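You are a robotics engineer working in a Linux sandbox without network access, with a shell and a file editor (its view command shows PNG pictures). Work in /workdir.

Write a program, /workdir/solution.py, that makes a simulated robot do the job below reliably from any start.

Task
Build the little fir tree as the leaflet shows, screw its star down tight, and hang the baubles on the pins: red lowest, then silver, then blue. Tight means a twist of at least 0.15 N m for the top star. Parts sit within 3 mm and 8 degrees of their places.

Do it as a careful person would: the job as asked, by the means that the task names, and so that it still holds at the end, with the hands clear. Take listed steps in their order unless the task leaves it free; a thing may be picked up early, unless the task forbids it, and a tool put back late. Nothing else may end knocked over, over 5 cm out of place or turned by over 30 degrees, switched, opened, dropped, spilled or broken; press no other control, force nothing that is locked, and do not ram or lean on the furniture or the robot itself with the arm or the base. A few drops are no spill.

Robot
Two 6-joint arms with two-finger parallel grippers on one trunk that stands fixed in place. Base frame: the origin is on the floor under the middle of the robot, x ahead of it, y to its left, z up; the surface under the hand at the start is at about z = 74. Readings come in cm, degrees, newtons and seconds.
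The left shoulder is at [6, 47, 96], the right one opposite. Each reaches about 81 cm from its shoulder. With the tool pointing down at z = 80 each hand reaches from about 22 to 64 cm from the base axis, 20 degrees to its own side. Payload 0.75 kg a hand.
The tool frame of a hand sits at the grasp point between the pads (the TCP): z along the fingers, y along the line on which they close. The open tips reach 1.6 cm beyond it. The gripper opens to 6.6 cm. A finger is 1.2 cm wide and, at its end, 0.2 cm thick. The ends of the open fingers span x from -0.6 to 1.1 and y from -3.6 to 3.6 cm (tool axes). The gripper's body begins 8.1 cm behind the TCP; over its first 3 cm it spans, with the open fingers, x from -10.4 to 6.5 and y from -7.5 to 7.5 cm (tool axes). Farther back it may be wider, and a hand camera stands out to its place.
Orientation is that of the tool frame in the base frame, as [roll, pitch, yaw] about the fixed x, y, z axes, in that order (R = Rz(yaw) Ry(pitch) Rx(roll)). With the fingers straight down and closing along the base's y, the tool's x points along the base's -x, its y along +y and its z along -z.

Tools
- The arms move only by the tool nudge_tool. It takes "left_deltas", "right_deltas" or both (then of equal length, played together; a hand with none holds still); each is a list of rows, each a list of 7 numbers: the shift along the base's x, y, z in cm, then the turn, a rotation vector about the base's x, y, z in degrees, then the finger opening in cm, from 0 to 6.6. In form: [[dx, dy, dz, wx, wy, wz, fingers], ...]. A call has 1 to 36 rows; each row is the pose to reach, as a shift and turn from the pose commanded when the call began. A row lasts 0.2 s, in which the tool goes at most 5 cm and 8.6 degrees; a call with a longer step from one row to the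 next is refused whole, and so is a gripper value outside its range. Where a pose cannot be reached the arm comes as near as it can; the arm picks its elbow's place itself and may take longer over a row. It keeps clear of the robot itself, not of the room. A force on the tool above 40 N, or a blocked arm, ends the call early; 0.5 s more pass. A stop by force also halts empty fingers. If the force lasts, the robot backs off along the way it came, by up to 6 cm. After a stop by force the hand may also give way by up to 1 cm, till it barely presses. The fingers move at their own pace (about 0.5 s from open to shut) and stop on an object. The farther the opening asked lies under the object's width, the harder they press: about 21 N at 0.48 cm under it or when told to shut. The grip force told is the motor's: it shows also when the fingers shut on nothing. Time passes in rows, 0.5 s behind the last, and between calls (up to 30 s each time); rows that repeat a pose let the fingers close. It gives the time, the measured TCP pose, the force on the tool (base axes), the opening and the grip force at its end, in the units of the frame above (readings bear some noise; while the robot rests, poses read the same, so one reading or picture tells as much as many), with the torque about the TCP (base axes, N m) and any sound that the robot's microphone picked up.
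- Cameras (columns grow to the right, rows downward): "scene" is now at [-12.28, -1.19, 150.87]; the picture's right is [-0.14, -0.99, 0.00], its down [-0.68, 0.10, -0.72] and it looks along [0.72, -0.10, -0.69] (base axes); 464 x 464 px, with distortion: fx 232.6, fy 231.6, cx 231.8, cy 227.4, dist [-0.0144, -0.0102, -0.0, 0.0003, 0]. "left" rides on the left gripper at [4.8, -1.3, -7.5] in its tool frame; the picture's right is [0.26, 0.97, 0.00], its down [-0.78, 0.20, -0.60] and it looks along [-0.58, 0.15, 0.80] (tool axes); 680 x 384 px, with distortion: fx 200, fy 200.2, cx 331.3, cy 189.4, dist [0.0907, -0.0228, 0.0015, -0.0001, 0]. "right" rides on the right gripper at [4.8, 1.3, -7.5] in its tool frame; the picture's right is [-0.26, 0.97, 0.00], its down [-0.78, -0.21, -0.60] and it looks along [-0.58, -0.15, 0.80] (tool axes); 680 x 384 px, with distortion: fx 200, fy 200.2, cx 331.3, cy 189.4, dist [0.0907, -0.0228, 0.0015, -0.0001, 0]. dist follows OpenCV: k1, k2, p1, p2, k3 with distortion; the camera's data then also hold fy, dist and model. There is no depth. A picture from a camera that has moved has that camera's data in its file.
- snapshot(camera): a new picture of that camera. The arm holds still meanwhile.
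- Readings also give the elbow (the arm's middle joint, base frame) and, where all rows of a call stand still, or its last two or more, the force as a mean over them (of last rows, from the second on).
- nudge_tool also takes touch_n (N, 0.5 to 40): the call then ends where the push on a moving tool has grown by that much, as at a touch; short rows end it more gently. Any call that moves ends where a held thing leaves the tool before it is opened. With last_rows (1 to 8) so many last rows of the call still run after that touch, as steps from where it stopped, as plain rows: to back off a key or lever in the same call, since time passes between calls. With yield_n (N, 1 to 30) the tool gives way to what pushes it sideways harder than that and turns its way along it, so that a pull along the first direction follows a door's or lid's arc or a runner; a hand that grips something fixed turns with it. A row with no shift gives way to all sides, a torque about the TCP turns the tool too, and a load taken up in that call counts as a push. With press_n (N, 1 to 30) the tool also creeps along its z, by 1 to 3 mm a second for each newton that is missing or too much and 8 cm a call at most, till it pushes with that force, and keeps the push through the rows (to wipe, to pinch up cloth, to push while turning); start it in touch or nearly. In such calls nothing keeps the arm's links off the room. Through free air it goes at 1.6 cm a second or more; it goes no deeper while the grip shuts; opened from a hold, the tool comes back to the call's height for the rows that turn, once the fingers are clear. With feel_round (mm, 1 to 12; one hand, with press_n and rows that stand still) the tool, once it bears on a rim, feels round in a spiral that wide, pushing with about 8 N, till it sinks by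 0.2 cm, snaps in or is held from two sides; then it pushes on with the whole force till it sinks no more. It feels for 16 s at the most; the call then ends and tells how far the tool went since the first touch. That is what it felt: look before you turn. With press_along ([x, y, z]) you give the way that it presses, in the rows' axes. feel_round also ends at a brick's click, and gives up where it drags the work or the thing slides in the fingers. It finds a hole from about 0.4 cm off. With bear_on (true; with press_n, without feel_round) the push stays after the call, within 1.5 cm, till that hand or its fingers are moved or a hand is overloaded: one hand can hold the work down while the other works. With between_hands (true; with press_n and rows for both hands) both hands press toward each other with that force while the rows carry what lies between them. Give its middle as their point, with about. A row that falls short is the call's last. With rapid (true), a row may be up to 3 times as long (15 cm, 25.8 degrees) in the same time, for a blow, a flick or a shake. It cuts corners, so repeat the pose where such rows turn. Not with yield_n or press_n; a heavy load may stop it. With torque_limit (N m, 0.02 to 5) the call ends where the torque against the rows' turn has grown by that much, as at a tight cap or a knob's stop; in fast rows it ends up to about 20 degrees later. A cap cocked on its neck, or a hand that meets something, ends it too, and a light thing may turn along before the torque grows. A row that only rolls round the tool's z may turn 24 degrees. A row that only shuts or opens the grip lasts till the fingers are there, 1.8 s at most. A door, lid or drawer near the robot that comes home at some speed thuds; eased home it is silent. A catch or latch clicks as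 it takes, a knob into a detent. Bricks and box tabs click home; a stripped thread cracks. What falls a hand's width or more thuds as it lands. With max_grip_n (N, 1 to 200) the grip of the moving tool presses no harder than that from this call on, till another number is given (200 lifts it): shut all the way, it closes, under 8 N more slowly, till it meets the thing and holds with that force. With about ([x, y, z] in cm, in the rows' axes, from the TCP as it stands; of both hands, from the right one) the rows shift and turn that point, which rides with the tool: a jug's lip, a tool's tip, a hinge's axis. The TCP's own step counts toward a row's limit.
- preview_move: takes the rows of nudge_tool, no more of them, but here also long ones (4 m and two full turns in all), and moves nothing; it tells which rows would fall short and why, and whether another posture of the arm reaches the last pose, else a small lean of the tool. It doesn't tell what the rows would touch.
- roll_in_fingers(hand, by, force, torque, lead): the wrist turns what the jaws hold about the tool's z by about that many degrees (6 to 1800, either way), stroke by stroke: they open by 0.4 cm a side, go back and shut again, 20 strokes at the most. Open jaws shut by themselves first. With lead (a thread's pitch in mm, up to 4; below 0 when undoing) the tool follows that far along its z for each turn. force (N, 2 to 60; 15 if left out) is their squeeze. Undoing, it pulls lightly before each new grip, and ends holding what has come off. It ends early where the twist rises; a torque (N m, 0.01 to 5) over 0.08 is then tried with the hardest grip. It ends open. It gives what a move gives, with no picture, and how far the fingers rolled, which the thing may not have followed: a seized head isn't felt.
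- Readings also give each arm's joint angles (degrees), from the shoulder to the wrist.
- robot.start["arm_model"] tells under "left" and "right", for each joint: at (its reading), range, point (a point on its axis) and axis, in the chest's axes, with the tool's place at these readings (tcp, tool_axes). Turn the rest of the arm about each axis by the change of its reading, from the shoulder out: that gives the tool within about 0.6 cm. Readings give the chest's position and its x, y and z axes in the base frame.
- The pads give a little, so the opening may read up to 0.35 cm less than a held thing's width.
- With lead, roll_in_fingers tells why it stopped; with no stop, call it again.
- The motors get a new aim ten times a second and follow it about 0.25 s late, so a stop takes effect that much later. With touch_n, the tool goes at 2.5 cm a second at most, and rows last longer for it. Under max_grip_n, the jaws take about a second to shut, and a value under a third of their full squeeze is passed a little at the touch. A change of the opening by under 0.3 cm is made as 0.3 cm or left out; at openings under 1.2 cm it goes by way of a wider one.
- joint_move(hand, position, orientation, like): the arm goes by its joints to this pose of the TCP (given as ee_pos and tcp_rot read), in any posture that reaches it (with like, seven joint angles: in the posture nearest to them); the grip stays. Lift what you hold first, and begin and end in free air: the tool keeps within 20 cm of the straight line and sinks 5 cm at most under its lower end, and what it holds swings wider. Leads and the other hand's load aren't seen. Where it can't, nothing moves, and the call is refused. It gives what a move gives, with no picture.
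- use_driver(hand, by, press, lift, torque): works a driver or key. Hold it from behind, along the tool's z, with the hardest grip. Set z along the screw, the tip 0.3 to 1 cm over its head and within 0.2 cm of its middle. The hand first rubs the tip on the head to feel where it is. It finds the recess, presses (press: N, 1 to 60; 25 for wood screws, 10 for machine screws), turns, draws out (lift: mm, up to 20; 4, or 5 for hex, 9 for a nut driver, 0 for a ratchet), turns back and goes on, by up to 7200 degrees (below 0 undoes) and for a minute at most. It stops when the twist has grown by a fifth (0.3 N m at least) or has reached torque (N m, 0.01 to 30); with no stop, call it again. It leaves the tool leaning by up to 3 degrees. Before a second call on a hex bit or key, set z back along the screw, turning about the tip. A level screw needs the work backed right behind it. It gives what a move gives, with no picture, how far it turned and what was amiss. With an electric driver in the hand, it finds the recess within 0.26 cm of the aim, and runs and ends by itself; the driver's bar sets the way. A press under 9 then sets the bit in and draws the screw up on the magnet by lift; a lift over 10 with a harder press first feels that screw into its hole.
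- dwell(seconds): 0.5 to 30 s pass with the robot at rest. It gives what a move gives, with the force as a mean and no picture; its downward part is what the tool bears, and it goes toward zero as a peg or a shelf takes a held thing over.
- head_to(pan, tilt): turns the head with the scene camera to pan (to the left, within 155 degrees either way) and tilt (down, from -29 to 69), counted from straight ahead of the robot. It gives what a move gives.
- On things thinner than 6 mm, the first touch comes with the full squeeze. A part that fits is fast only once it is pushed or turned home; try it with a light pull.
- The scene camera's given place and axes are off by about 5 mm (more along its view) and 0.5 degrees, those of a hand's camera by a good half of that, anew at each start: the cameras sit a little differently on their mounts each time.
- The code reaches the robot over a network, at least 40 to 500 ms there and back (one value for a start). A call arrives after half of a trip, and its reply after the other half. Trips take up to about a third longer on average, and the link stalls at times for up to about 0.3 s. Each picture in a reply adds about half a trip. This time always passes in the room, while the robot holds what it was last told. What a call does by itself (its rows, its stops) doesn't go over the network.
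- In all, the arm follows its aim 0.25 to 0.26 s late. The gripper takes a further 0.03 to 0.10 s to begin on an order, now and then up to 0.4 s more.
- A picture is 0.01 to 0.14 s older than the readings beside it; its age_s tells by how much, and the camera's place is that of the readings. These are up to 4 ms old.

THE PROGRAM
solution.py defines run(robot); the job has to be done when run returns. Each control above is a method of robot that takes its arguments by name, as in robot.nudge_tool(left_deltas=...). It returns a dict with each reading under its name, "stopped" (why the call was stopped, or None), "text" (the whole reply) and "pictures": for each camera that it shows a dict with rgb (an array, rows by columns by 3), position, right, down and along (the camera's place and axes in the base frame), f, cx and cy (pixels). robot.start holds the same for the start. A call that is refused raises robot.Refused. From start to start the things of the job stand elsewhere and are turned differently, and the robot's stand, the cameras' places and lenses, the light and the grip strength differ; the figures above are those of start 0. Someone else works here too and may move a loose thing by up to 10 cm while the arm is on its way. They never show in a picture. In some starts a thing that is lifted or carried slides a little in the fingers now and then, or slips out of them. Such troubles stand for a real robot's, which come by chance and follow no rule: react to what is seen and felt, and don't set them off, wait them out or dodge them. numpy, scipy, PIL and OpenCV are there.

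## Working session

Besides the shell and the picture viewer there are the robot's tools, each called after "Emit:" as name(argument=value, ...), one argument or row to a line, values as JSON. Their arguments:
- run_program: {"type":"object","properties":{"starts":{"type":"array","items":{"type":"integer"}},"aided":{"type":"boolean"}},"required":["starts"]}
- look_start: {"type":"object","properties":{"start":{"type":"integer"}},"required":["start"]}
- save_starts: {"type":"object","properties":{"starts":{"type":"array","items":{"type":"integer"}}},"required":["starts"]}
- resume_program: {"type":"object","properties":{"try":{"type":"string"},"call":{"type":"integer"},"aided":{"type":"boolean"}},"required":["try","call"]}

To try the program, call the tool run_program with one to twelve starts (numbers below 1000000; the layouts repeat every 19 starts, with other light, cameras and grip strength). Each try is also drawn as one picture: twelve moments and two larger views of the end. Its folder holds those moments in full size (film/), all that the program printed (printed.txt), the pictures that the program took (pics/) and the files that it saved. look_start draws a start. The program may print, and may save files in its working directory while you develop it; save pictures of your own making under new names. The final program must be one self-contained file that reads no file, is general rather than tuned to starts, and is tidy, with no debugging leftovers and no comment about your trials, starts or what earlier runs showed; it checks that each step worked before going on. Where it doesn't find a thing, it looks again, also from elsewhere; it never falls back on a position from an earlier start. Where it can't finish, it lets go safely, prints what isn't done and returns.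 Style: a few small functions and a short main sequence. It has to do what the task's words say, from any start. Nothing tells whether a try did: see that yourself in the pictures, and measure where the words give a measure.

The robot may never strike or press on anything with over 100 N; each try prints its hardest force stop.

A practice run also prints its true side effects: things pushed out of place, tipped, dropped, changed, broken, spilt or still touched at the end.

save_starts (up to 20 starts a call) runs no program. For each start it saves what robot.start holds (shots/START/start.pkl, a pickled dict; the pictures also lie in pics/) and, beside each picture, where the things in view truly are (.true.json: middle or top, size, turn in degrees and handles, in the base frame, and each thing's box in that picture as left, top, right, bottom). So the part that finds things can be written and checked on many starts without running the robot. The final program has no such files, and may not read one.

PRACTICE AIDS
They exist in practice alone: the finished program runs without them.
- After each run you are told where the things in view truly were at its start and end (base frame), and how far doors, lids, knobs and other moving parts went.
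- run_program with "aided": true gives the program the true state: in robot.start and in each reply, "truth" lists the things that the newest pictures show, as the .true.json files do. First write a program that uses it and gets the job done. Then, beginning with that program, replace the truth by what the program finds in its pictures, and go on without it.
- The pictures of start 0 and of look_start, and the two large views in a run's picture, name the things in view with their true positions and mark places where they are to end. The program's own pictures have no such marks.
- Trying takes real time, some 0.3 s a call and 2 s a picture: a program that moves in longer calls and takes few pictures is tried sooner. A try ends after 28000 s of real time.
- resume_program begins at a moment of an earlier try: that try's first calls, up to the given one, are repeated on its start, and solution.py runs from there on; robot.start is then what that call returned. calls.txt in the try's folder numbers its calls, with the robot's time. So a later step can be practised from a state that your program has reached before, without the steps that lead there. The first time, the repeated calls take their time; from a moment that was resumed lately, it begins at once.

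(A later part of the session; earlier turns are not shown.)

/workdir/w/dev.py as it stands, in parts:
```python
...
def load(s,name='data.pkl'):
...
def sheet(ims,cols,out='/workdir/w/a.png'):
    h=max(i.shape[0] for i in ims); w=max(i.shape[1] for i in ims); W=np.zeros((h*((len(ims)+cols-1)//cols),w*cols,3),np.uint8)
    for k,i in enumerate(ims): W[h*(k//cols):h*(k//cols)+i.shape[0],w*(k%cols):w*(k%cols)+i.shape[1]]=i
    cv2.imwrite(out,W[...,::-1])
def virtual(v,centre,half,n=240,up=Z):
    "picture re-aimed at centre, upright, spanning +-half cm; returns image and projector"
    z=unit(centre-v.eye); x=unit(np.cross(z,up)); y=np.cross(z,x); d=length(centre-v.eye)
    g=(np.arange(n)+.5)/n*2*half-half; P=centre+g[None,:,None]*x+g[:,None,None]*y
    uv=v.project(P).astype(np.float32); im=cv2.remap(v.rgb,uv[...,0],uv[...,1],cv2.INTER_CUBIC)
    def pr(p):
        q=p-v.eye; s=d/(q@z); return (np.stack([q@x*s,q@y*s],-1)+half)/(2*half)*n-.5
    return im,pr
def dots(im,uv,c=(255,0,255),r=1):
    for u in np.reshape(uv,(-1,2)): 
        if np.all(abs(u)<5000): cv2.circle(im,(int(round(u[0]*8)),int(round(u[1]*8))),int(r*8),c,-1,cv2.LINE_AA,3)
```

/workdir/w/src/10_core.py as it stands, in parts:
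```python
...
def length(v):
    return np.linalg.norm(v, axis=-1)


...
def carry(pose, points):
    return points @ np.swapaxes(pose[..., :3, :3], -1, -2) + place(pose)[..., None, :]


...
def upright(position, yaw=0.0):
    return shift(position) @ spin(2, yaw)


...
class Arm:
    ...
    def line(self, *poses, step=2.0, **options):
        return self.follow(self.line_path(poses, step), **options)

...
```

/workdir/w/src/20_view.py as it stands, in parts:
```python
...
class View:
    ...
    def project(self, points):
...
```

Emit:
run_program(
  starts=[0,5,9,10,11,12,13,14,15,16,17,18],
  aided=true,
)

```text
start 0: the program ran to its end; ended at 235 s after 135 calls; force stops 0; side effects: none; picture: runs/014_start0/film.png
truly, at the start (base frame, cm): tree stand middle [47.2, -7.3, 83.9], turned 31.0 degrees; trunk sleeve middle [62.6, -40.8, 75.5], turned 83.0 degrees; longest bough middle [44.3, 21.5, 76.2], turned -83.0 degrees; spacer bead middle [49.8, -23.8, 75.7], turned 79.0 degrees; long bough middle [57.0, 25.8, 76.0], turned 99.0 degrees; spacer bead middle [58.4, -28.5, 75.7], turned 58.0 degrees; medium bough middle [38.8, 20.9, 76.2], turned -83.0 degrees; spacer bead middle [47.6, -34.5, 75.7], turned -121.0 degrees; short bough middle [49.7, 22.2, 76.1], turned -83.0 degrees; spacer bead middle [53.0, -30.8, 75.7], turned -49.0 degrees; shortest bough middle [33.3, 20.3, 76.1], turned -83.0 degrees; red ring bauble middle [58.2, -48.4, 77.1], turned 153.0 degrees; red ring bauble middle [47.5, -29.3, 75.7], turned -11.0 degrees; silver ring bauble middle [29.8, -40.2, 77.1], turned -146.0 degrees; silver ring bauble middle [38.2, -23.4, 77.1], turned 7.0 degrees; blue ring bauble middle [36.5, -38.3, 76.3], turned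 104.0 degrees
truly, at the end (base frame, cm): tree stand middle [47.2, -7.3, 83.9], turned 31.0 degrees; trunk sleeve middle [62.6, -40.8, 75.5], turned 83.0 degrees; longest bough middle [44.3, 21.5, 76.2], turned -83.0 degrees; spacer bead middle [49.8, -23.8, 75.7], turned 79.0 degrees; long bough middle [57.0, 25.8, 76.0], turned 99.0 degrees; spacer bead middle [58.4, -28.5, 75.7], turned 58.0 degrees; medium bough middle [38.8, 20.9, 76.2], turned -83.0 degrees; spacer bead middle [47.6, -34.5, 75.7], turned -121.0 degrees; short bough middle [49.7, 22.2, 76.1], turned -83.0 degrees; spacer bead middle [53.0, -30.8, 75.7], turned -49.0 degrees; shortest bough middle [33.3, 20.3, 76.1], turned -83.0 degrees; red ring bauble middle [47.5, -29.3, 75.7], turned -11.0 degrees; silver ring bauble middle [29.8, -40.2, 77.1], turned -146.0 degrees; silver ring bauble middle [38.2, -23.4, 77.1], turned 7.0 degrees; blue ring bauble middle [36.5, -38.3, 76.3], turned 104.0 degrees; blue ring bauble middle [30.5, -47.4, 77.1], turned 117.0 degrees
4963 med 0.040

start 5: the program ran to its end; ended at 277 s after 137 calls; force stops 0; side effects: none; picture: runs/014_start5/film.png
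truly, at the start (base frame, cm): tree stand middle [44.6, 3.1, 83.9], turned 85.0 degrees; trunk sleeve middle [31.3, -33.3, 76.1], turned -1.0 degrees; longest bough middle [43.2, 33.0, 76.2], turned -90.0 degrees; spacer bead middle [53.2, -31.0, 75.7], turned -14.0 degrees; long bough middle [58.8, 36.9, 75.3], turned 69.0 degrees; spacer bead middle [57.9, -44.7, 75.7], turned -53.0 degrees; medium bough middle [37.7, 33.0, 76.2], turned -90.0 degrees; spacer bead middle [45.7, -44.7, 75.7], turned -60.0 degrees; short bough middle [48.7, 33.0, 76.1], turned -90.0 degrees; spacer bead middle [51.9, -37.5, 75.7], turned -98.0 degrees; shortest bough middle [32.2, 33.0, 76.1], turned -90.0 degrees; red ring bauble middle [65.0, -34.3, 74.9], turned -8.0 degrees; red ring bauble middle [45.6, -37.3, 77.1], turned 31.0 degrees; silver ring bauble middle [54.2, -24.7, 77.1], turned 13.0 degrees; silver ring bauble middle [64.7, -26.4, 75.1], turned 93.0 degrees; blue ring bauble middle [39.5, -25.8, 76.1], turned 88.0 degrees
truly, at the end (base frame, cm): tree stand middle [44.6, 3.1, 83.9], turned 85.0 degrees; trunk sleeve middle [31.3, -33.3, 76.1], turned -1.0 degrees; longest bough middle [43.2, 33.0, 76.2], turned -90.0 degrees; spacer bead middle [53.2, -31.0, 75.7], turned -14.0 degrees; long bough middle [58.8, 36.9, 75.3], turned 69.0 degrees; medium bough middle [37.7, 33.0, 76.2], turned -90.0 degrees; spacer bead middle [45.7, -44.7, 75.7], turned -60.0 degrees; short bough middle [48.7, 33.0, 76.1], turned -90.0 degrees; spacer bead middle [51.9, -37.5, 75.7], turned -98.0 degrees; shortest bough middle [32.2, 33.0, 76.1], turned -90.0 degrees; red ring bauble middle [65.0, -34.3, 74.9], turned -8.0 degrees; red ring bauble middle [47.0, -35.7, 75.7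], turned -158.0 degrees; silver ring bauble middle [54.2, -24.7, 77.1], turned 13.0 degrees; silver ring bauble middle [64.7, -26.4, 75.1], turned 93.0 degrees; blue ring bauble middle [39.5, -25.8, 76.1], turned 88.0 degrees; blue ring bauble middle [51.4, -43.5, 77.1], turned -1.0 degrees
6452 med 0.036

start 9: the program ran to its end; ended at 218 s after 131 calls; force stops 0; side effects: none; picture: runs/014_start9/film.png
truly, at the start (base frame, cm): tree stand middle [46.5, 0.8, 83.9], turned -23.0 degrees; trunk sleeve middle [44.0, -12.1, 76.1], turned 84.0 degrees; longest bough middle [47.2, 33.9, 76.2], turned -94.0 degrees; spacer bead middle [45.2, -32.6, 75.7], turned -1.0 degrees; long bough middle [59.4, 30.3, 76.2], turned -99.0 degrees; spacer bead middle [49.9, -30.0, 75.7], turned 113.0 degrees; medium bough middle [41.7, 34.3, 76.2], turned -94.0 degrees; spacer bead middle [61.0, -35.6, 75.7], turned -120.0 degrees; short bough middle [52.7, 33.5, 76.1], turned -94.0 degrees; spacer bead middle [53.1, -12.7, 75.7], turned -80.0 degrees; shortest bough middle [36.3, 34.7, 76.1], turned -94.0 degrees; red ring bauble middle [56.4, -24.3, 77.1], turned -107.0 degrees; red ring bauble middle [35.0, -21.9, 77.1], turned 41.0 degrees; silver ring bauble middle [61.6, -19.5, 77.1], turned 16.0 degrees; silver ring bauble middle [29.5, -35.4, 74.7], turned -25.0 degrees; blue ring bauble middle [70.6, -35.7, 74.9], turned 16.0 degrees
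truly, at the end (base frame, cm): tree stand middle [46.5, 0.8, 83.9], turned -23.0 degrees; trunk sleeve middle [44.0, -12.1, 76.1], turned 84.0 degrees; longest bough middle [47.2, 33.9, 76.2], turned -94.0 degrees; spacer bead middle [45.2, -32.6, 75.7], turned -1.0 degrees; long bough middle [59.4, 30.3, 76.2], turned -99.0 degrees; spacer bead middle [49.9, -30.0, 75.7], turned 113.0 degrees; medium bough middle [41.7, 34.3, 76.2], turned -94.0 degrees; spacer bead middle [61.0, -35.6, 75.7], turned -120.0 degrees; short bough middle [52.7, 33.5, 76.1], turned -94.0 degrees; spacer bead middle [53.1, -12.7, 75.7], turned -80.0 degrees; shortest bough middle [36.3, 34.7, 76.1], turned -94.0 degrees; red ring bauble middle [56.4, -24.3, 77.1], turned -107.0 degrees; red ring bauble middle [35.0, -21.9, 77.1], turned 41.0 degrees; silver ring bauble middle [61.6, -19.5, 77.1], turned 16.0 degrees; silver ring bauble middle [29.5, -35.4, 74.7], turned -25.0 degrees; blue ring bauble middle [70.6, -35.7, 74.9], turned 16.0 degrees
5407 med 0.045

start 10: the program ran to its end; ended at 217 s after 129 calls; force stops 0; side effects: none; picture: runs/014_start10/film.png
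truly, at the start (base frame, cm): tree stand middle [43.8, 7.6, 83.9], turned 175.0 degrees; trunk sleeve middle [56.9, -39.9, 75.8], turned -158.0 degrees; longest bough middle [44.5, 39.5, 76.2], turned -89.0 degrees; spacer bead middle [25.1, -14.9, 74.9], turned 94.0 degrees; long bough middle [60.4, 42.6, 75.2], turned 105.0 degrees; spacer bead middle [40.4, -37.9, 75.7], turned 64.0 degrees; medium bough middle [39.0, 39.4, 76.2], turned -89.0 degrees; spacer bead middle [50.3, -27.4, 75.7], turned -73.0 degrees; short bough middle [50.0, 39.7, 76.1], turned -89.0 degrees; spacer bead middle [44.4, -11.8, 75.2], turned 150.0 degrees; shortest bough middle [33.5, 39.3, 76.1], turned -89.0 degrees; red ring bauble middle [54.3, -22.3, 77.1], turned 172.0 degrees; red ring bauble middle [45.3, -26.8, 77.1], turned -10.0 degrees; silver ring bauble middle [30.6, -25.1, 77.1], turned 140.0 degrees; silver ring bauble middle [58.8, -28.0, 77.1], turned -44.0 degrees; blue ring bauble middle [49.9, -36.0, 77.1], turned 127.0 degrees
truly, at the end (base frame, cm): tree stand middle [43.8, 7.6, 83.9], turned 175.0 degrees; trunk sleeve middle [56.9, -39.9, 75.8], turned -158.0 degrees; longest bough middle [44.5, 39.5, 76.2], turned -89.0 degrees; spacer bead middle [25.1, -14.9, 74.9], turned 94.0 degrees; long bough middle [60.4, 42.6, 75.2], turned 105.0 degrees; spacer bead middle [40.4, -37.9, 75.7], turned 64.0 degrees; medium bough middle [39.0, 39.4, 76.2], turned -89.0 degrees; spacer bead middle [50.3, -27.4, 75.7], turned -73.0 degrees; short bough middle [50.0, 39.7, 76.1], turned -89.0 degrees; spacer bead middle [44.4, -11.8, 75.2], turned 149.0 degrees; shortest bough middle [33.5, 39.3, 76.1], turned -89.0 degrees; red ring bauble middle [54.3, -22.3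, 77.1], turned 172.0 degrees; red ring bauble middle [45.3, -26.8, 77.1], turned -10.0 degrees; silver ring bauble middle [30.6, -25.1, 77.1], turned 140.0 degrees; silver ring bauble middle [55.6, -30.8, 75.7], turned 75.0 degrees; blue ring bauble middle [49.9, -36.0, 77.1], turned 127.0 degrees
3972 med 0.040

start 11: the program ran to its end; ended at 228 s after 133 calls; force stops 0; side effects: none; picture: runs/014_start11/film.png
truly, at the start (base frame, cm): tree stand middle [42.7, -2.2, 83.9], turned -101.0 degrees; trunk sleeve middle [31.4, -40.3, 76.1], turned 77.0 degrees; longest bough middle [44.1, 25.2, 76.2], turned -83.0 degrees; spacer bead middle [42.7, -19.7, 75.7], turned -54.0 degrees; long bough middle [58.1, 35.2, 75.4], turned -119.0 degrees; spacer bead middle [63.3, -34.2, 74.9], turned 123.0 degrees; medium bough middle [38.0, 29.9, 76.2], turned -85.0 degrees; spacer bead middle [41.9, -43.7, 75.7], turned 128.0 degrees; short bough middle [48.9, 30.8, 76.1], turned -85.0 degrees; spacer bead middle [50.3, -39.5, 75.7], turned -144.0 degrees; shortest bough middle [32.5, 29.4, 76.1], turned -85.0 degrees; red ring bauble middle [30.8, -21.6, 77.1], turned -11.0 degrees; red ring bauble middle [45.5, -33.2, 77.1], turned -10.0 degrees; silver ring bauble middle [27.0, -28.5, 75.0], turned 42.0 degrees; silver ring bauble middle [36.1, -13.5, 74.9], turned -83.0 degrees; blue ring bauble middle [52.4, -22.1, 77.1], turned 19.0 degrees
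truly, at the end (base frame, cm): tree stand middle [42.7, -2.2, 83.9], turned -101.0 degrees; trunk sleeve middle [31.4, -40.3, 76.1], turned 77.0 degrees; longest bough middle [44.1, 25.2, 76.2], turned -83.0 degrees; spacer bead middle [42.7, -19.7, 75.7], turned -54.0 degrees; long bough middle [58.1, 35.2, 75.4], turned -119.0 degrees; spacer bead middle [63.3, -34.2, 74.9], turned 123.0 degrees; medium bough middle [38.0, 29.9, 76.2], turned -85.0 degrees; spacer bead middle [41.9, -43.7, 75.7], turned 128.0 degrees; short bough middle [48.9, 30.8, 76.1], turned -85.0 degrees; spacer bead middle [50.3, -39.5, 75.7], turned -144.0 degrees; shortest bough middle [32.5, 29.4, 76.1], turned -85.0 degrees; red ring bauble middle [30.8, -21.6, 77.1], turned -11.0 degrees; red ring bauble middle [45.5, -33.2, 77.1], turned -10.0 degrees; silver ring bauble middle [27.0, -28.5, 75.0], turned 42.0 degrees; silver ring bauble middle [36.1, -13.5, 74.9], turned -83.0 degrees; blue ring bauble middle [52.4, -22.1, 77.1], turned 19.0 degrees
7253 med 0.040

start 12: the program ran to its end; ended at 225 s after 129 calls; force stops 0; side effects: none; picture: runs/014_start12/film.png
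truly, at the start (base frame, cm): tree stand middle [45.4, 10.0, 83.9], turned 163.0 degrees; trunk sleeve middle [43.9, -32.6, 76.1], turned -97.0 degrees; longest bough middle [43.2, 34.2, 76.2], turned -83.0 degrees; spacer bead middle [41.9, -38.6, 75.7], turned 82.0 degrees; long bough middle [54.2, 35.5, 76.2], turned -83.0 degrees; spacer bead middle [57.6, -36.6, 75.7], turned -159.0 degrees; medium bough middle [37.8, 33.6, 76.2], turned -83.0 degrees; spacer bead middle [45.9, -20.8, 75.7], turned 115.0 degrees; short bough middle [48.7, 34.9, 76.1], turned -83.0 degrees; spacer bead middle [54.2, -19.4, 75.7], turned -27.0 degrees; shortest bough middle [32.3, 33.0, 76.1], turned -83.0 degrees; red ring bauble middle [26.5, -25.6, 75.0], turned 51.0 degrees; red ring bauble middle [30.0, -15.5, 77.1], turned -45.0 degrees; silver ring bauble middle [51.6, -36.0, 77.1], turned -44.0 degrees; silver ring bauble middle [58.9, -17.9, 77.1], turned 129.0 degrees; blue ring bauble middle [58.6, -28.5, 77.1], turned 102.0 degrees
truly, at the end (base frame, cm): tree stand middle [45.4, 10.0, 83.9], turned 163.0 degrees; trunk sleeve middle [43.9, -32.6, 76.1], turned -97.0 degrees; longest bough middle [43.2, 34.2, 76.2], turned -83.0 degrees; spacer bead middle [41.9, -38.6, 75.7], turned 82.0 degrees; long bough middle [54.2, 35.5, 76.2], turned -83.0 degrees; spacer bead middle [57.6, -36.6, 75.7], turned -159.0 degrees; medium bough middle [37.8, 33.6, 76.2], turned -83.0 degrees; spacer bead middle [45.9, -20.8, 75.7], turned 115.0 degrees; short bough middle [48.7, 34.9, 76.1], turned -83.0 degrees; spacer bead middle [54.2, -19.4, 75.7], turned -27.0 degrees; shortest bough middle [32.3, 33.0, 76.1], turned -83.0 degrees; red ring bauble middle [26.5,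 -25.6, 75.0], turned 51.0 degrees; red ring bauble middle [30.0, -15.5, 77.1], turned -45.0 degrees; silver ring bauble middle [51.6, -36.0, 77.1], turned -44.0 degrees; silver ring bauble middle [58.9, -17.9, 77.1], turned 129.0 degrees; blue ring bauble middle [58.6, -28.5, 77.1], turned 102.0 degrees
4253 med 0.039

start 13: the program ran to its end; ended at 235 s after 129 calls; force stops 0; side effects: none; picture: runs/014_start13/film.png
truly, at the start (base frame, cm): tree stand middle [39.4, 13.5, 83.9], turned -29.0 degrees; trunk sleeve middle [55.9, -31.8, 76.1], turned -98.0 degrees; longest bough middle [42.6, 38.7, 76.2], turned -89.0 degrees; spacer bead middle [49.2, -8.2, 75.7], turned 166.0 degrees; long bough middle [53.6, 38.9, 76.2], turned -89.0 degrees; spacer bead middle [54.7, -8.0, 75.7], turned 57.0 degrees; medium bough middle [37.1, 38.6, 76.2], turned -89.0 degrees; spacer bead middle [45.0, -28.3, 75.7], turned 90.0 degrees; short bough middle [48.1, 38.8, 76.1], turned -89.0 degrees; spacer bead middle [44.8, -32.9, 75.7], turned 118.0 degrees; shortest bough middle [31.6, 38.5, 76.1], turned -89.0 degrees; red ring bauble middle [29.7, -12.6, 77.1], turned 151.0 degrees; red ring bauble middle [47.9, -13.7, 77.1], turned -75.0 degrees; silver ring bauble middle [39.0, -32.3, 77.1], turned -135.0 degrees; silver ring bauble middle [38.8, -11.1, 76.2], turned 87.0 degrees; blue ring bauble middle [63.6, -18.0, 74.9], turned -175.0 degrees
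truly, at the end (base frame, cm): tree stand middle [39.4, 13.5, 83.9], turned -29.0 degrees; trunk sleeve middle [55.9, -31.8, 76.1], turned -98.0 degrees; longest bough middle [42.6, 38.7, 76.2], turned -89.0 degrees; spacer bead middle [49.2, -8.2, 75.7], turned 166.0 degrees; long bough middle [53.6, 38.9, 76.2], turned -89.0 degrees; spacer bead middle [54.7, -8.0, 75.7], turned 57.0 degrees; medium bough middle [37.1, 38.6, 76.2], turned -89.0 degrees; spacer bead middle [45.0, -28.3, 75.7], turned 90.0 degrees; short bough middle [48.1, 38.8, 76.1], turned -89.0 degrees; spacer bead middle [44.8, -32.9, 75.7], turned 118.0 degrees; shortest bough middle [31.6, 38.5, 76.1], turned -89.0 degrees; red ring bauble middle [29.7, -12.6, 77.1], turned 151.0 degrees; red ring bauble middle [47.9, -13.7, 77.1], turned -75.0 degrees; silver ring bauble middle [39.0, -32.3, 77.1], turned -135.0 degrees; silver ring bauble middle [38.8, -11.1, 76.2], turned 87.0 degrees; blue ring bauble middle [63.6, -18.0, 74.9], turned -175.0 degrees
5330 med 0.034

start 14: the program ran to its end; ended at 231 s after 129 calls; force stops 0; side effects: none; picture: runs/014_start14/film.png
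truly, at the start (base frame, cm): tree stand middle [44.8, 5.2, 83.9], turned 58.0 degrees; trunk sleeve middle [58.8, -15.2, 76.1], turned 8.0 degrees; longest bough middle [41.5, 40.9, 76.2], turned -93.0 degrees; spacer bead middle [38.4, -17.8, 75.7], turned -53.0 degrees; long bough middle [57.1, 42.4, 75.5], turned -121.0 degrees; spacer bead middle [46.3, -19.8, 75.7], turned -170.0 degrees; medium bough middle [36.0, 41.1, 76.2], turned -93.0 degrees; spacer bead middle [58.8, -32.3, 75.7], turned -9.0 degrees; short bough middle [47.0, 40.6, 76.1], turned -93.0 degrees; spacer bead middle [30.6, -11.7, 75.7], turned 83.0 degrees; shortest bough middle [30.5, 41.4, 76.1], turned -93.0 degrees; red ring bauble middle [55.7, -25.5, 77.1], turned 83.0 degrees; red ring bauble middle [58.4, -9.5, 77.1], turned -37.0 degrees; silver ring bauble middle [47.4, -26.9, 75.8], turned -33.0 degrees; silver ring bauble middle [53.3, -32.8, 77.1], turned 98.0 degrees; blue ring bauble middle [39.0, -9.8, 77.1], turned -162.0 degrees
truly, at the end (base frame, cm): tree stand middle [44.8, 5.2, 83.9], turned 58.0 degrees; trunk sleeve middle [58.8, -15.2, 76.1], turned 8.0 degrees; longest bough middle [41.5, 40.9, 76.2], turned -93.0 degrees; spacer bead middle [38.4, -17.8, 75.7], turned -53.0 degrees; long bough middle [57.1, 42.4, 75.5], turned -121.0 degrees; spacer bead middle [46.3, -19.8, 75.7], turned -170.0 degrees; medium bough middle [36.0, 41.1, 76.2], turned -93.0 degrees; spacer bead middle [58.8, -32.3, 75.7], turned -9.0 degrees; short bough middle [47.0, 40.6, 76.1], turned -93.0 degrees; spacer bead middle [30.6, -11.7, 75.7], turned 83.0 degrees; shortest bough middle [30.5, 41.4, 76.1], turned -93.0 degrees; red ring bauble middle [55.7, -25.5, 77.1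], turned 83.0 degrees; red ring bauble middle [58.4, -9.5, 77.1], turned -37.0 degrees; silver ring bauble middle [47.4, -26.9, 75.8], turned -33.0 degrees; silver ring bauble middle [53.3, -32.8, 77.1], turned 98.0 degrees; blue ring bauble middle [39.0, -9.8, 77.1], turned -162.0 degrees
4641 med 0.033

start 15: the program ran to its end; ended at 225 s after 131 calls; force stops 0; side effects: none; picture: runs/014_start15/film.png
truly, at the start (base frame, cm): tree stand middle [52.7, 4.3, 83.9], turned -55.0 degrees; trunk sleeve middle [49.6, -26.7, 76.1], turned 49.0 degrees; longest bough middle [42.9, 29.2, 76.2], turned -89.0 degrees; spacer bead middle [30.2, -27.7, 75.7], turned 114.0 degrees; long bough middle [58.7, 37.6, 75.1], turned 96.0 degrees; spacer bead middle [44.3, -28.2, 75.7], turned -168.0 degrees; medium bough middle [37.4, 29.1, 76.2], turned -89.0 degrees; spacer bead middle [40.7, -41.4, 75.7], turned 131.0 degrees; short bough middle [48.4, 29.3, 76.1], turned -89.0 degrees; spacer bead middle [43.8, -34.1, 75.7], turned 132.0 degrees; shortest bough middle [31.9, 29.0, 76.1], turned -89.0 degrees; red ring bauble middle [58.4, -30.1, 77.1], turned 45.0 degrees; red ring bauble middle [51.6, -38.5, 77.1], turned -96.0 degrees; silver ring bauble middle [35.6, -38.6, 77.1], turned -144.0 degrees; silver ring bauble middle [50.8, -18.3, 77.1], turned 48.0 degrees; blue ring bauble middle [43.1, -13.1, 74.9], turned 66.0 degrees
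truly, at the end (base frame, cm): tree stand middle [52.7, 4.3, 83.9], turned -55.0 degrees; trunk sleeve middle [49.6, -26.7, 76.1], turned 49.0 degrees; longest bough middle [42.9, 29.2, 76.2], turned -89.0 degrees; spacer bead middle [30.2, -27.7, 75.7], turned 114.0 degrees; long bough middle [58.7, 37.6, 75.1], turned 96.0 degrees; spacer bead middle [44.3, -28.2, 75.7], turned -168.0 degrees; medium bough middle [37.4, 29.1, 76.2], turned -89.0 degrees; spacer bead middle [40.7, -41.4, 75.7], turned 131.0 degrees; short bough middle [48.4, 29.3, 76.1], turned -89.0 degrees; spacer bead middle [43.8, -34.1, 75.7], turned 132.0 degrees; shortest bough middle [31.9, 29.0, 76.1], turned -89.0 degrees; red ring bauble middle [58.4, -30.1, 77.1], turned 45.0 degrees; red ring bauble middle [51.6, -38.5, 77.1], turned -96.0 degrees; silver ring bauble middle [35.6, -38.6, 77.1], turned -144.0 degrees; silver ring bauble middle [50.8, -18.3, 77.1], turned 48.0 degrees; blue ring bauble middle [43.1, -13.1, 74.9], turned 66.0 degrees
4627 med 0.037

start 16: the program ran to its end; ended at 249 s after 131 calls; force stops 0; side effects: none; picture: runs/014_start16/film.png
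truly, at the start (base frame, cm): tree stand middle [39.6, 0.1, 83.9], turned 124.0 degrees; trunk sleeve middle [53.2, -19.9, 76.1], turned -136.0 degrees; longest bough middle [42.2, 23.6, 76.2], turned -92.0 degrees; spacer bead middle [53.6, -47.9, 74.9], turned -33.0 degrees; long bough middle [53.2, 23.3, 76.2], turned -92.0 degrees; spacer bead middle [44.0, -34.4, 75.7], turned -104.0 degrees; medium bough middle [36.7, 23.7, 76.2], turned -92.0 degrees; spacer bead middle [62.3, -22.1, 75.3], turned 0.0 degrees; short bough middle [47.7, 23.4, 76.1], turned -92.0 degrees; spacer bead middle [58.6, -42.5, 75.7], turned 133.0 degrees; shortest bough middle [31.2, 23.9, 76.1], turned -92.0 degrees; red ring bauble middle [24.4, -22.2, 74.7], turned 11.0 degrees; red ring bauble middle [39.1, -19.2, 77.1], turned -62.0 degrees; silver ring bauble middle [29.9, -39.3, 77.1], turned 148.0 degrees; silver ring bauble middle [41.3, -42.9, 77.1], turned -74.0 degrees; blue ring bauble middle [50.2, -32.7, 77.1], turned 170.0 degrees
truly, at the end (base frame, cm): tree stand middle [39.6, 0.1, 83.9], turned 124.0 degrees; trunk sleeve middle [53.2, -19.9, 76.1], turned -136.0 degrees; longest bough middle [42.2, 23.6, 76.2], turned -92.0 degrees; spacer bead middle [53.6, -47.9, 74.9], turned -33.0 degrees; long bough middle [53.2, 23.3, 76.2], turned -92.0 degrees; spacer bead middle [44.0, -34.4, 75.7], turned -104.0 degrees; medium bough middle [36.7, 23.7, 76.2], turned -92.0 degrees; spacer bead middle [62.3, -22.1, 75.3], turned 0.0 degrees; short bough middle [47.7, 23.4, 76.1], turned -92.0 degrees; shortest bough middle [31.2, 23.9, 76.1], turned -92.0 degrees; red ring bauble middle [24.4, -22.2, 74.7], turned 11.0 degrees; red ring bauble middle [39.1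, -19.2, 77.1], turned -62.0 degrees; silver ring bauble middle [29.9, -39.3, 77.1], turned 148.0 degrees; silver ring bauble middle [41.3, -42.9, 77.1], turned -74.0 degrees; blue ring bauble middle [50.2, -32.7, 77.1], turned 170.0 degrees; blue ring bauble middle [64.5, -33.6, 75.0], turned 131.0 degrees
5672 med 0.035

start 17: the program ran to its end; ended at 259 s after 133 calls; force stops 0; side effects: none; picture: runs/014_start17/film.png
truly, at the start (base frame, cm): tree stand middle [45.2, 3.8, 83.9], turned -38.0 degrees; trunk sleeve middle [55.9, -21.9, 76.1], turned -179.0 degrees; longest bough middle [47.6, 35.1, 76.2], turned -93.0 degrees; spacer bead middle [35.3, -22.5, 75.7], turned 152.0 degrees; long bough middle [58.6, 34.4, 76.2], turned -93.0 degrees; spacer bead middle [69.0, -36.4, 74.9], turned -55.0 degrees; medium bough middle [42.1, 35.4, 76.2], turned -93.0 degrees; spacer bead middle [48.5, -43.1, 74.9], turned 36.0 degrees; short bough middle [53.1, 34.7, 76.1], turned -93.0 degrees; spacer bead middle [43.4, -9.3, 74.9], turned -32.0 degrees; shortest bough middle [36.6, 35.7, 76.1], turned -93.0 degrees; red ring bauble middle [44.3, -18.0, 76.5], turned 89.0 degrees; red ring bauble middle [39.6, -37.8, 77.1], turned 21.0 degrees; silver ring bauble middle [36.7, -16.1, 77.1], turned 163.0 degrees; silver ring bauble middle [48.6, -14.3, 77.1], turned 165.0 degrees; blue ring bauble middle [51.3, -34.3, 77.1], turned 72.0 degrees
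truly, at the end (base frame, cm): tree stand middle [41.4, 8.7, 83.9], turned -37.0 degrees; trunk sleeve middle [55.9, -21.9, 76.1], turned -179.0 degrees; longest bough middle [47.6, 35.1, 76.2], turned -93.0 degrees; spacer bead middle [35.3, -22.5, 75.7], turned 152.0 degrees; long bough middle [58.6, 34.4, 76.2], turned -93.0 degrees; spacer bead middle [69.0, -36.4, 74.9], turned -55.0 degrees; medium bough middle [42.1, 35.4, 76.2], turned -93.0 degrees; spacer bead middle [48.5, -43.1, 74.9], turned 36.0 degrees; short bough middle [53.1, 34.7, 76.1], turned -93.0 degrees; spacer bead middle [43.4, -9.3, 74.9], turned -32.0 degrees; shortest bough middle [36.6, 35.7, 76.1], turned -93.0 degrees; red ring bauble middle [44.3, -18.0, 76.5], turned 89.0 degrees; red ring bauble middle [39.6, -37.8, 77.1], turned 21.0 degrees; silver ring bauble middle [36.7, -16.1, 77.1], turned 163.0 degrees; silver ring bauble middle [48.6, -14.3, 77.1], turned 165.0 degrees; blue ring bauble middle [51.3, -34.3, 77.1], turned 72.0 degrees
5667 med 0.037

start 18: the program ran to its end; ended at 276 s after 131 calls; force stops 0; side effects: none; picture: runs/014_start18/film.png
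truly, at the start (base frame, cm): tree stand middle [39.3, 5.3, 83.9], turned 156.0 degrees; trunk sleeve middle [56.9, -15.5, 75.5], turned 179.0 degrees; longest bough middle [43.7, 32.3, 76.2], turned -85.0 degrees; spacer bead middle [51.3, -28.4, 75.7], turned 44.0 degrees; long bough middle [57.0, 38.2, 75.9], turned 113.0 degrees; spacer bead middle [34.0, -15.9, 75.2], turned 176.0 degrees; medium bough middle [38.2, 31.8, 76.2], turned -85.0 degrees; spacer bead middle [49.7, -16.4, 75.3], turned -176.0 degrees; short bough middle [49.2, 32.7, 76.1], turned -85.0 degrees; spacer bead middle [60.5, -31.8, 75.2], turned 91.0 degrees; shortest bough middle [32.7, 31.3, 76.1], turned -85.0 degrees; red ring bauble middle [46.3, -32.8, 76.1], turned 85.0 degrees; red ring bauble middle [29.1, -37.0, 77.1], turned -40.0 degrees; silver ring bauble middle [35.7, -41.2, 77.1], turned -40.0 degrees; silver ring bauble middle [39.2, -19.8, 77.1], turned -157.0 degrees; blue ring bauble middle [51.1, -40.8, 77.1], turned -83.0 degrees
truly, at the end (base frame, cm): tree stand middle [39.3, 5.3, 83.9], turned 156.0 degrees; trunk sleeve middle [56.9, -15.5, 75.5], turned 179.0 degrees; longest bough middle [43.7, 32.3, 76.2], turned -85.0 degrees; spacer bead middle [51.3, -28.4, 75.7], turned 44.0 degrees; long bough middle [57.0, 38.2, 75.9], turned 113.0 degrees; spacer bead middle [34.0, -15.9, 75.2], turned 176.0 degrees; medium bough middle [38.2, 31.8, 76.2], turned -85.0 degrees; spacer bead middle [49.7, -16.4, 75.3], turned -176.0 degrees; short bough middle [49.2, 32.7, 76.1], turned -85.0 degrees; spacer bead middle [60.5, -31.8, 75.2], turned 91.0 degrees; shortest bough middle [32.7, 31.3, 76.1], turned -85.0 degrees; red ring bauble middle [46.3, -32.8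, 76.1], turned 85.0 degrees; red ring bauble middle [29.1, -37.0, 77.1], turned -40.0 degrees; silver ring bauble middle [35.7, -41.2, 77.1], turned -40.0 degrees; silver ring bauble middle [39.2, -19.8, 77.1], turned -157.0 degrees; blue ring bauble middle [51.1, -40.8, 77.1], turned -83.0 degrees
6388 med 0.036
```

```bash
cd /workdir
cat > w/t.py <<'EOF'
exec(open('/workdir/w/dev.py').read())
ims=[]
for s in (1,12):
  D,arms,views=load(s)
  for t in D['truth']:
    if 'bough' not in t['name']: continue
    c=np.array(t['centre']); c[2]=76.6; T=upright(c,t['yaw'])
    gx,gy=np.arange(-13,13,1/60),np.arange(2.5,-2.5,-1/60); P=carry(T,np.stack([*np.meshgrid(gx,gy),np.zeros((len(gy),len(gx)))],-1))
    v=[v for v in views if v.tag==t['name']]
    if not v: continue
    v=v[0]; uv=v.project(P).astype(np.float32); im=cv2.remap(v.rgb,uv[...,0],uv[...,1],cv2.INTER_CUBIC)
    for x in range(-12,13): cv2.line(im,(780+x*60,0),(780+x*60,12),(255,255,0))
    for y in range(-2,3): cv2.line(im,(0,150+y*60),(12,150+y*60),(255,255,0))
    if s==1: ims.append(im)
sheet(ims,1)
EOF
python w/t.py
```

```text
(no output)
```

View /workdir/w/a.png

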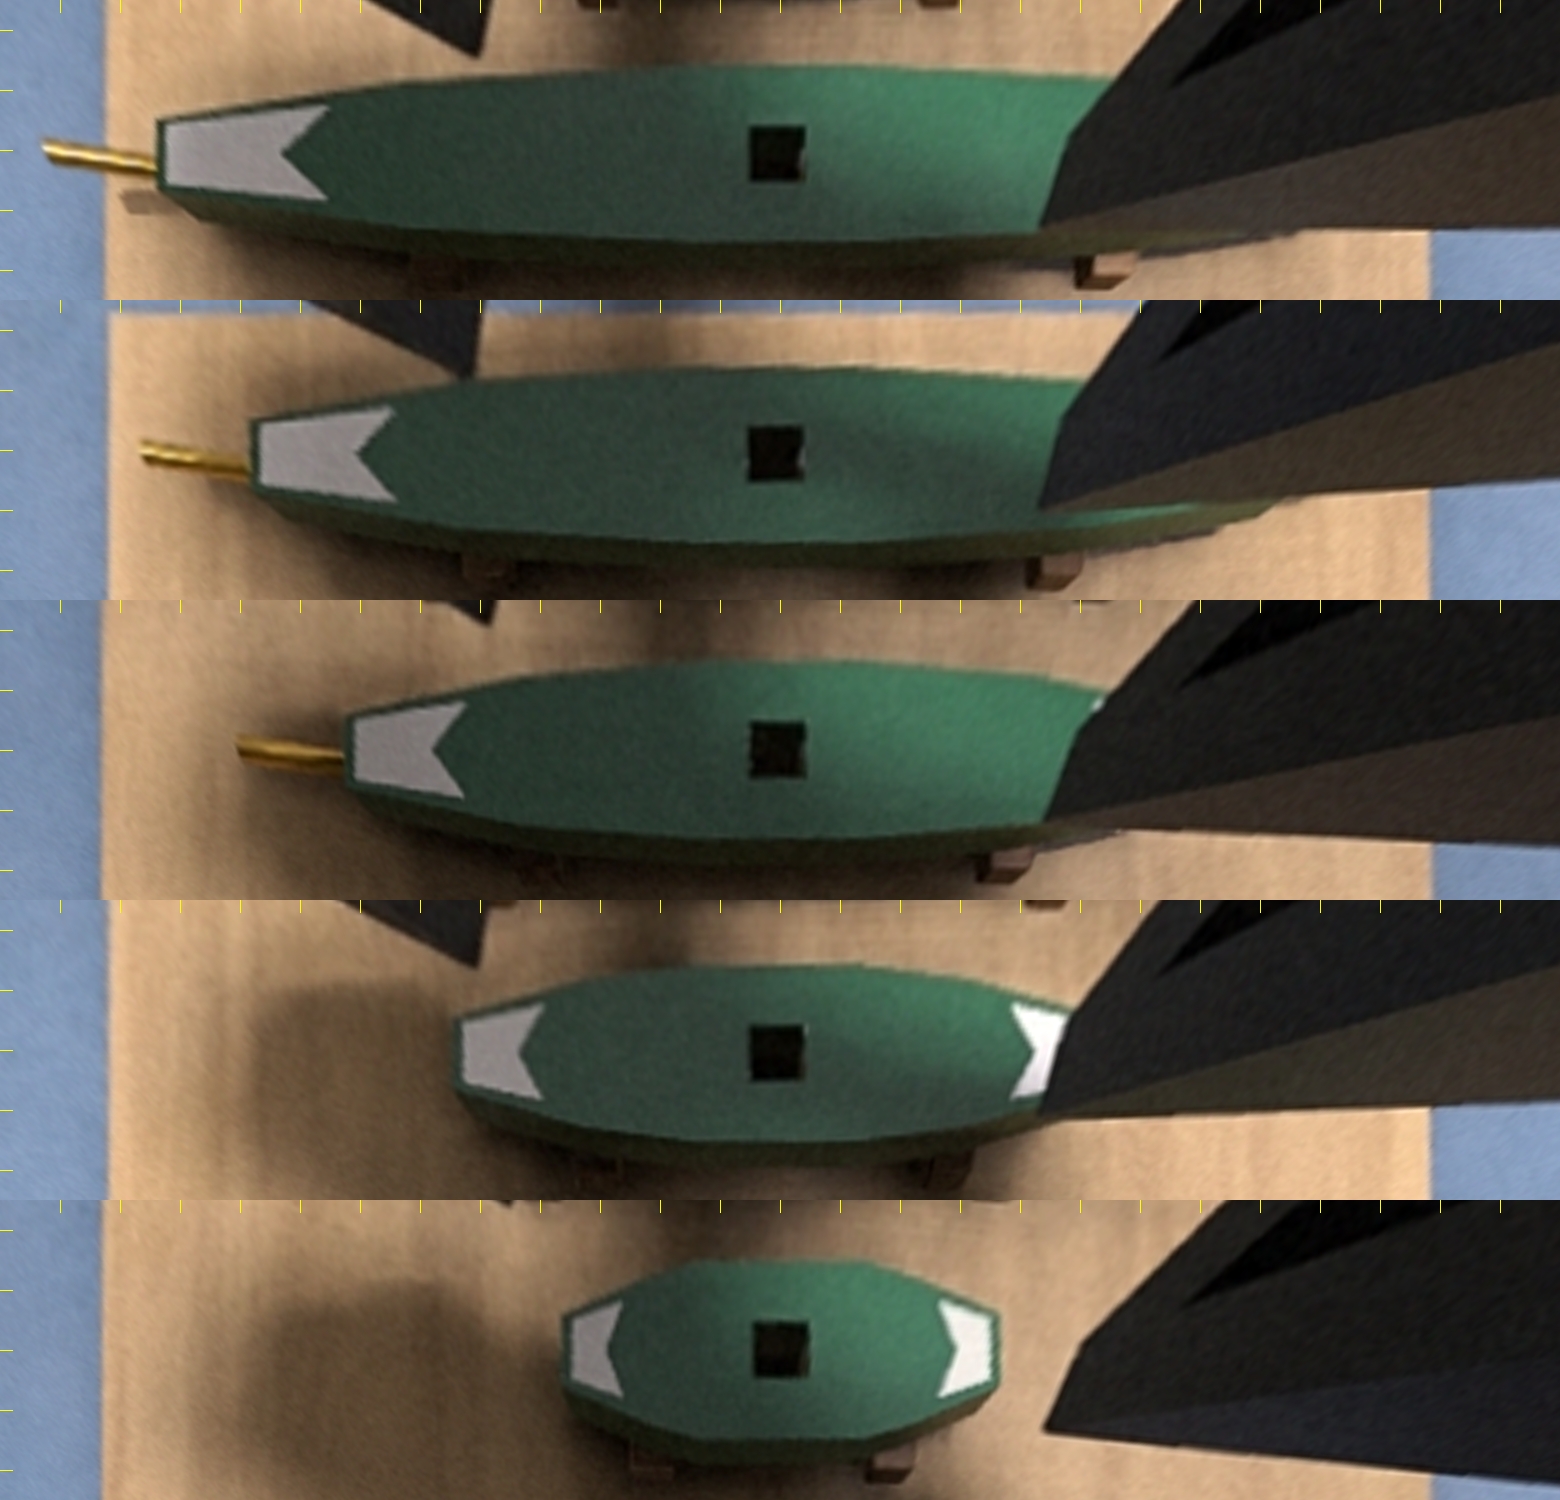

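```bash
cd /workdir && cat > w/t.py <<'EOF'
exec(open('/workdir/w/dev.py').read())
ims=[]; ims2=[]
for s in range(19):
  D,arms,views=load(s)
  for t in D['truth']:
    c=np.array(t['centre'])
    if 'star' in t['name']:
        print(s,t['centre'],t['yaw'],t['tilt'])
        for v in [v for v in views if v.tag==t['name']][:1]:
            im,pr=virtual(v,c,3.3,264); dots(im,pr(c),r=2); cv2.putText(im,'%d t%d d%.0f'%(s,t['tilt'],length(v.eye-c)),(2,12),0,.45,(255,255,0)); ims.append(im)
    if 'stand' in t['name'] and s in (1,3):
        c[2]=93
        for v in [v for v in views if v.tag=='post'][:3]:
            im,pr=virtual(v,c,2.2,264); dots(im,pr(c+np.array([[0,0,.8],[0,0,-.2],[0,0,-1.2]])),r=1); ims2.append(im)
sheet(ims[:18]+ims2,6)
EOF
python w/t.py
```

```text
4 [62.5, -22.1, 75.7] -93.0 102
7 [39.2, -44.5, 75.7] 117.0 102
```

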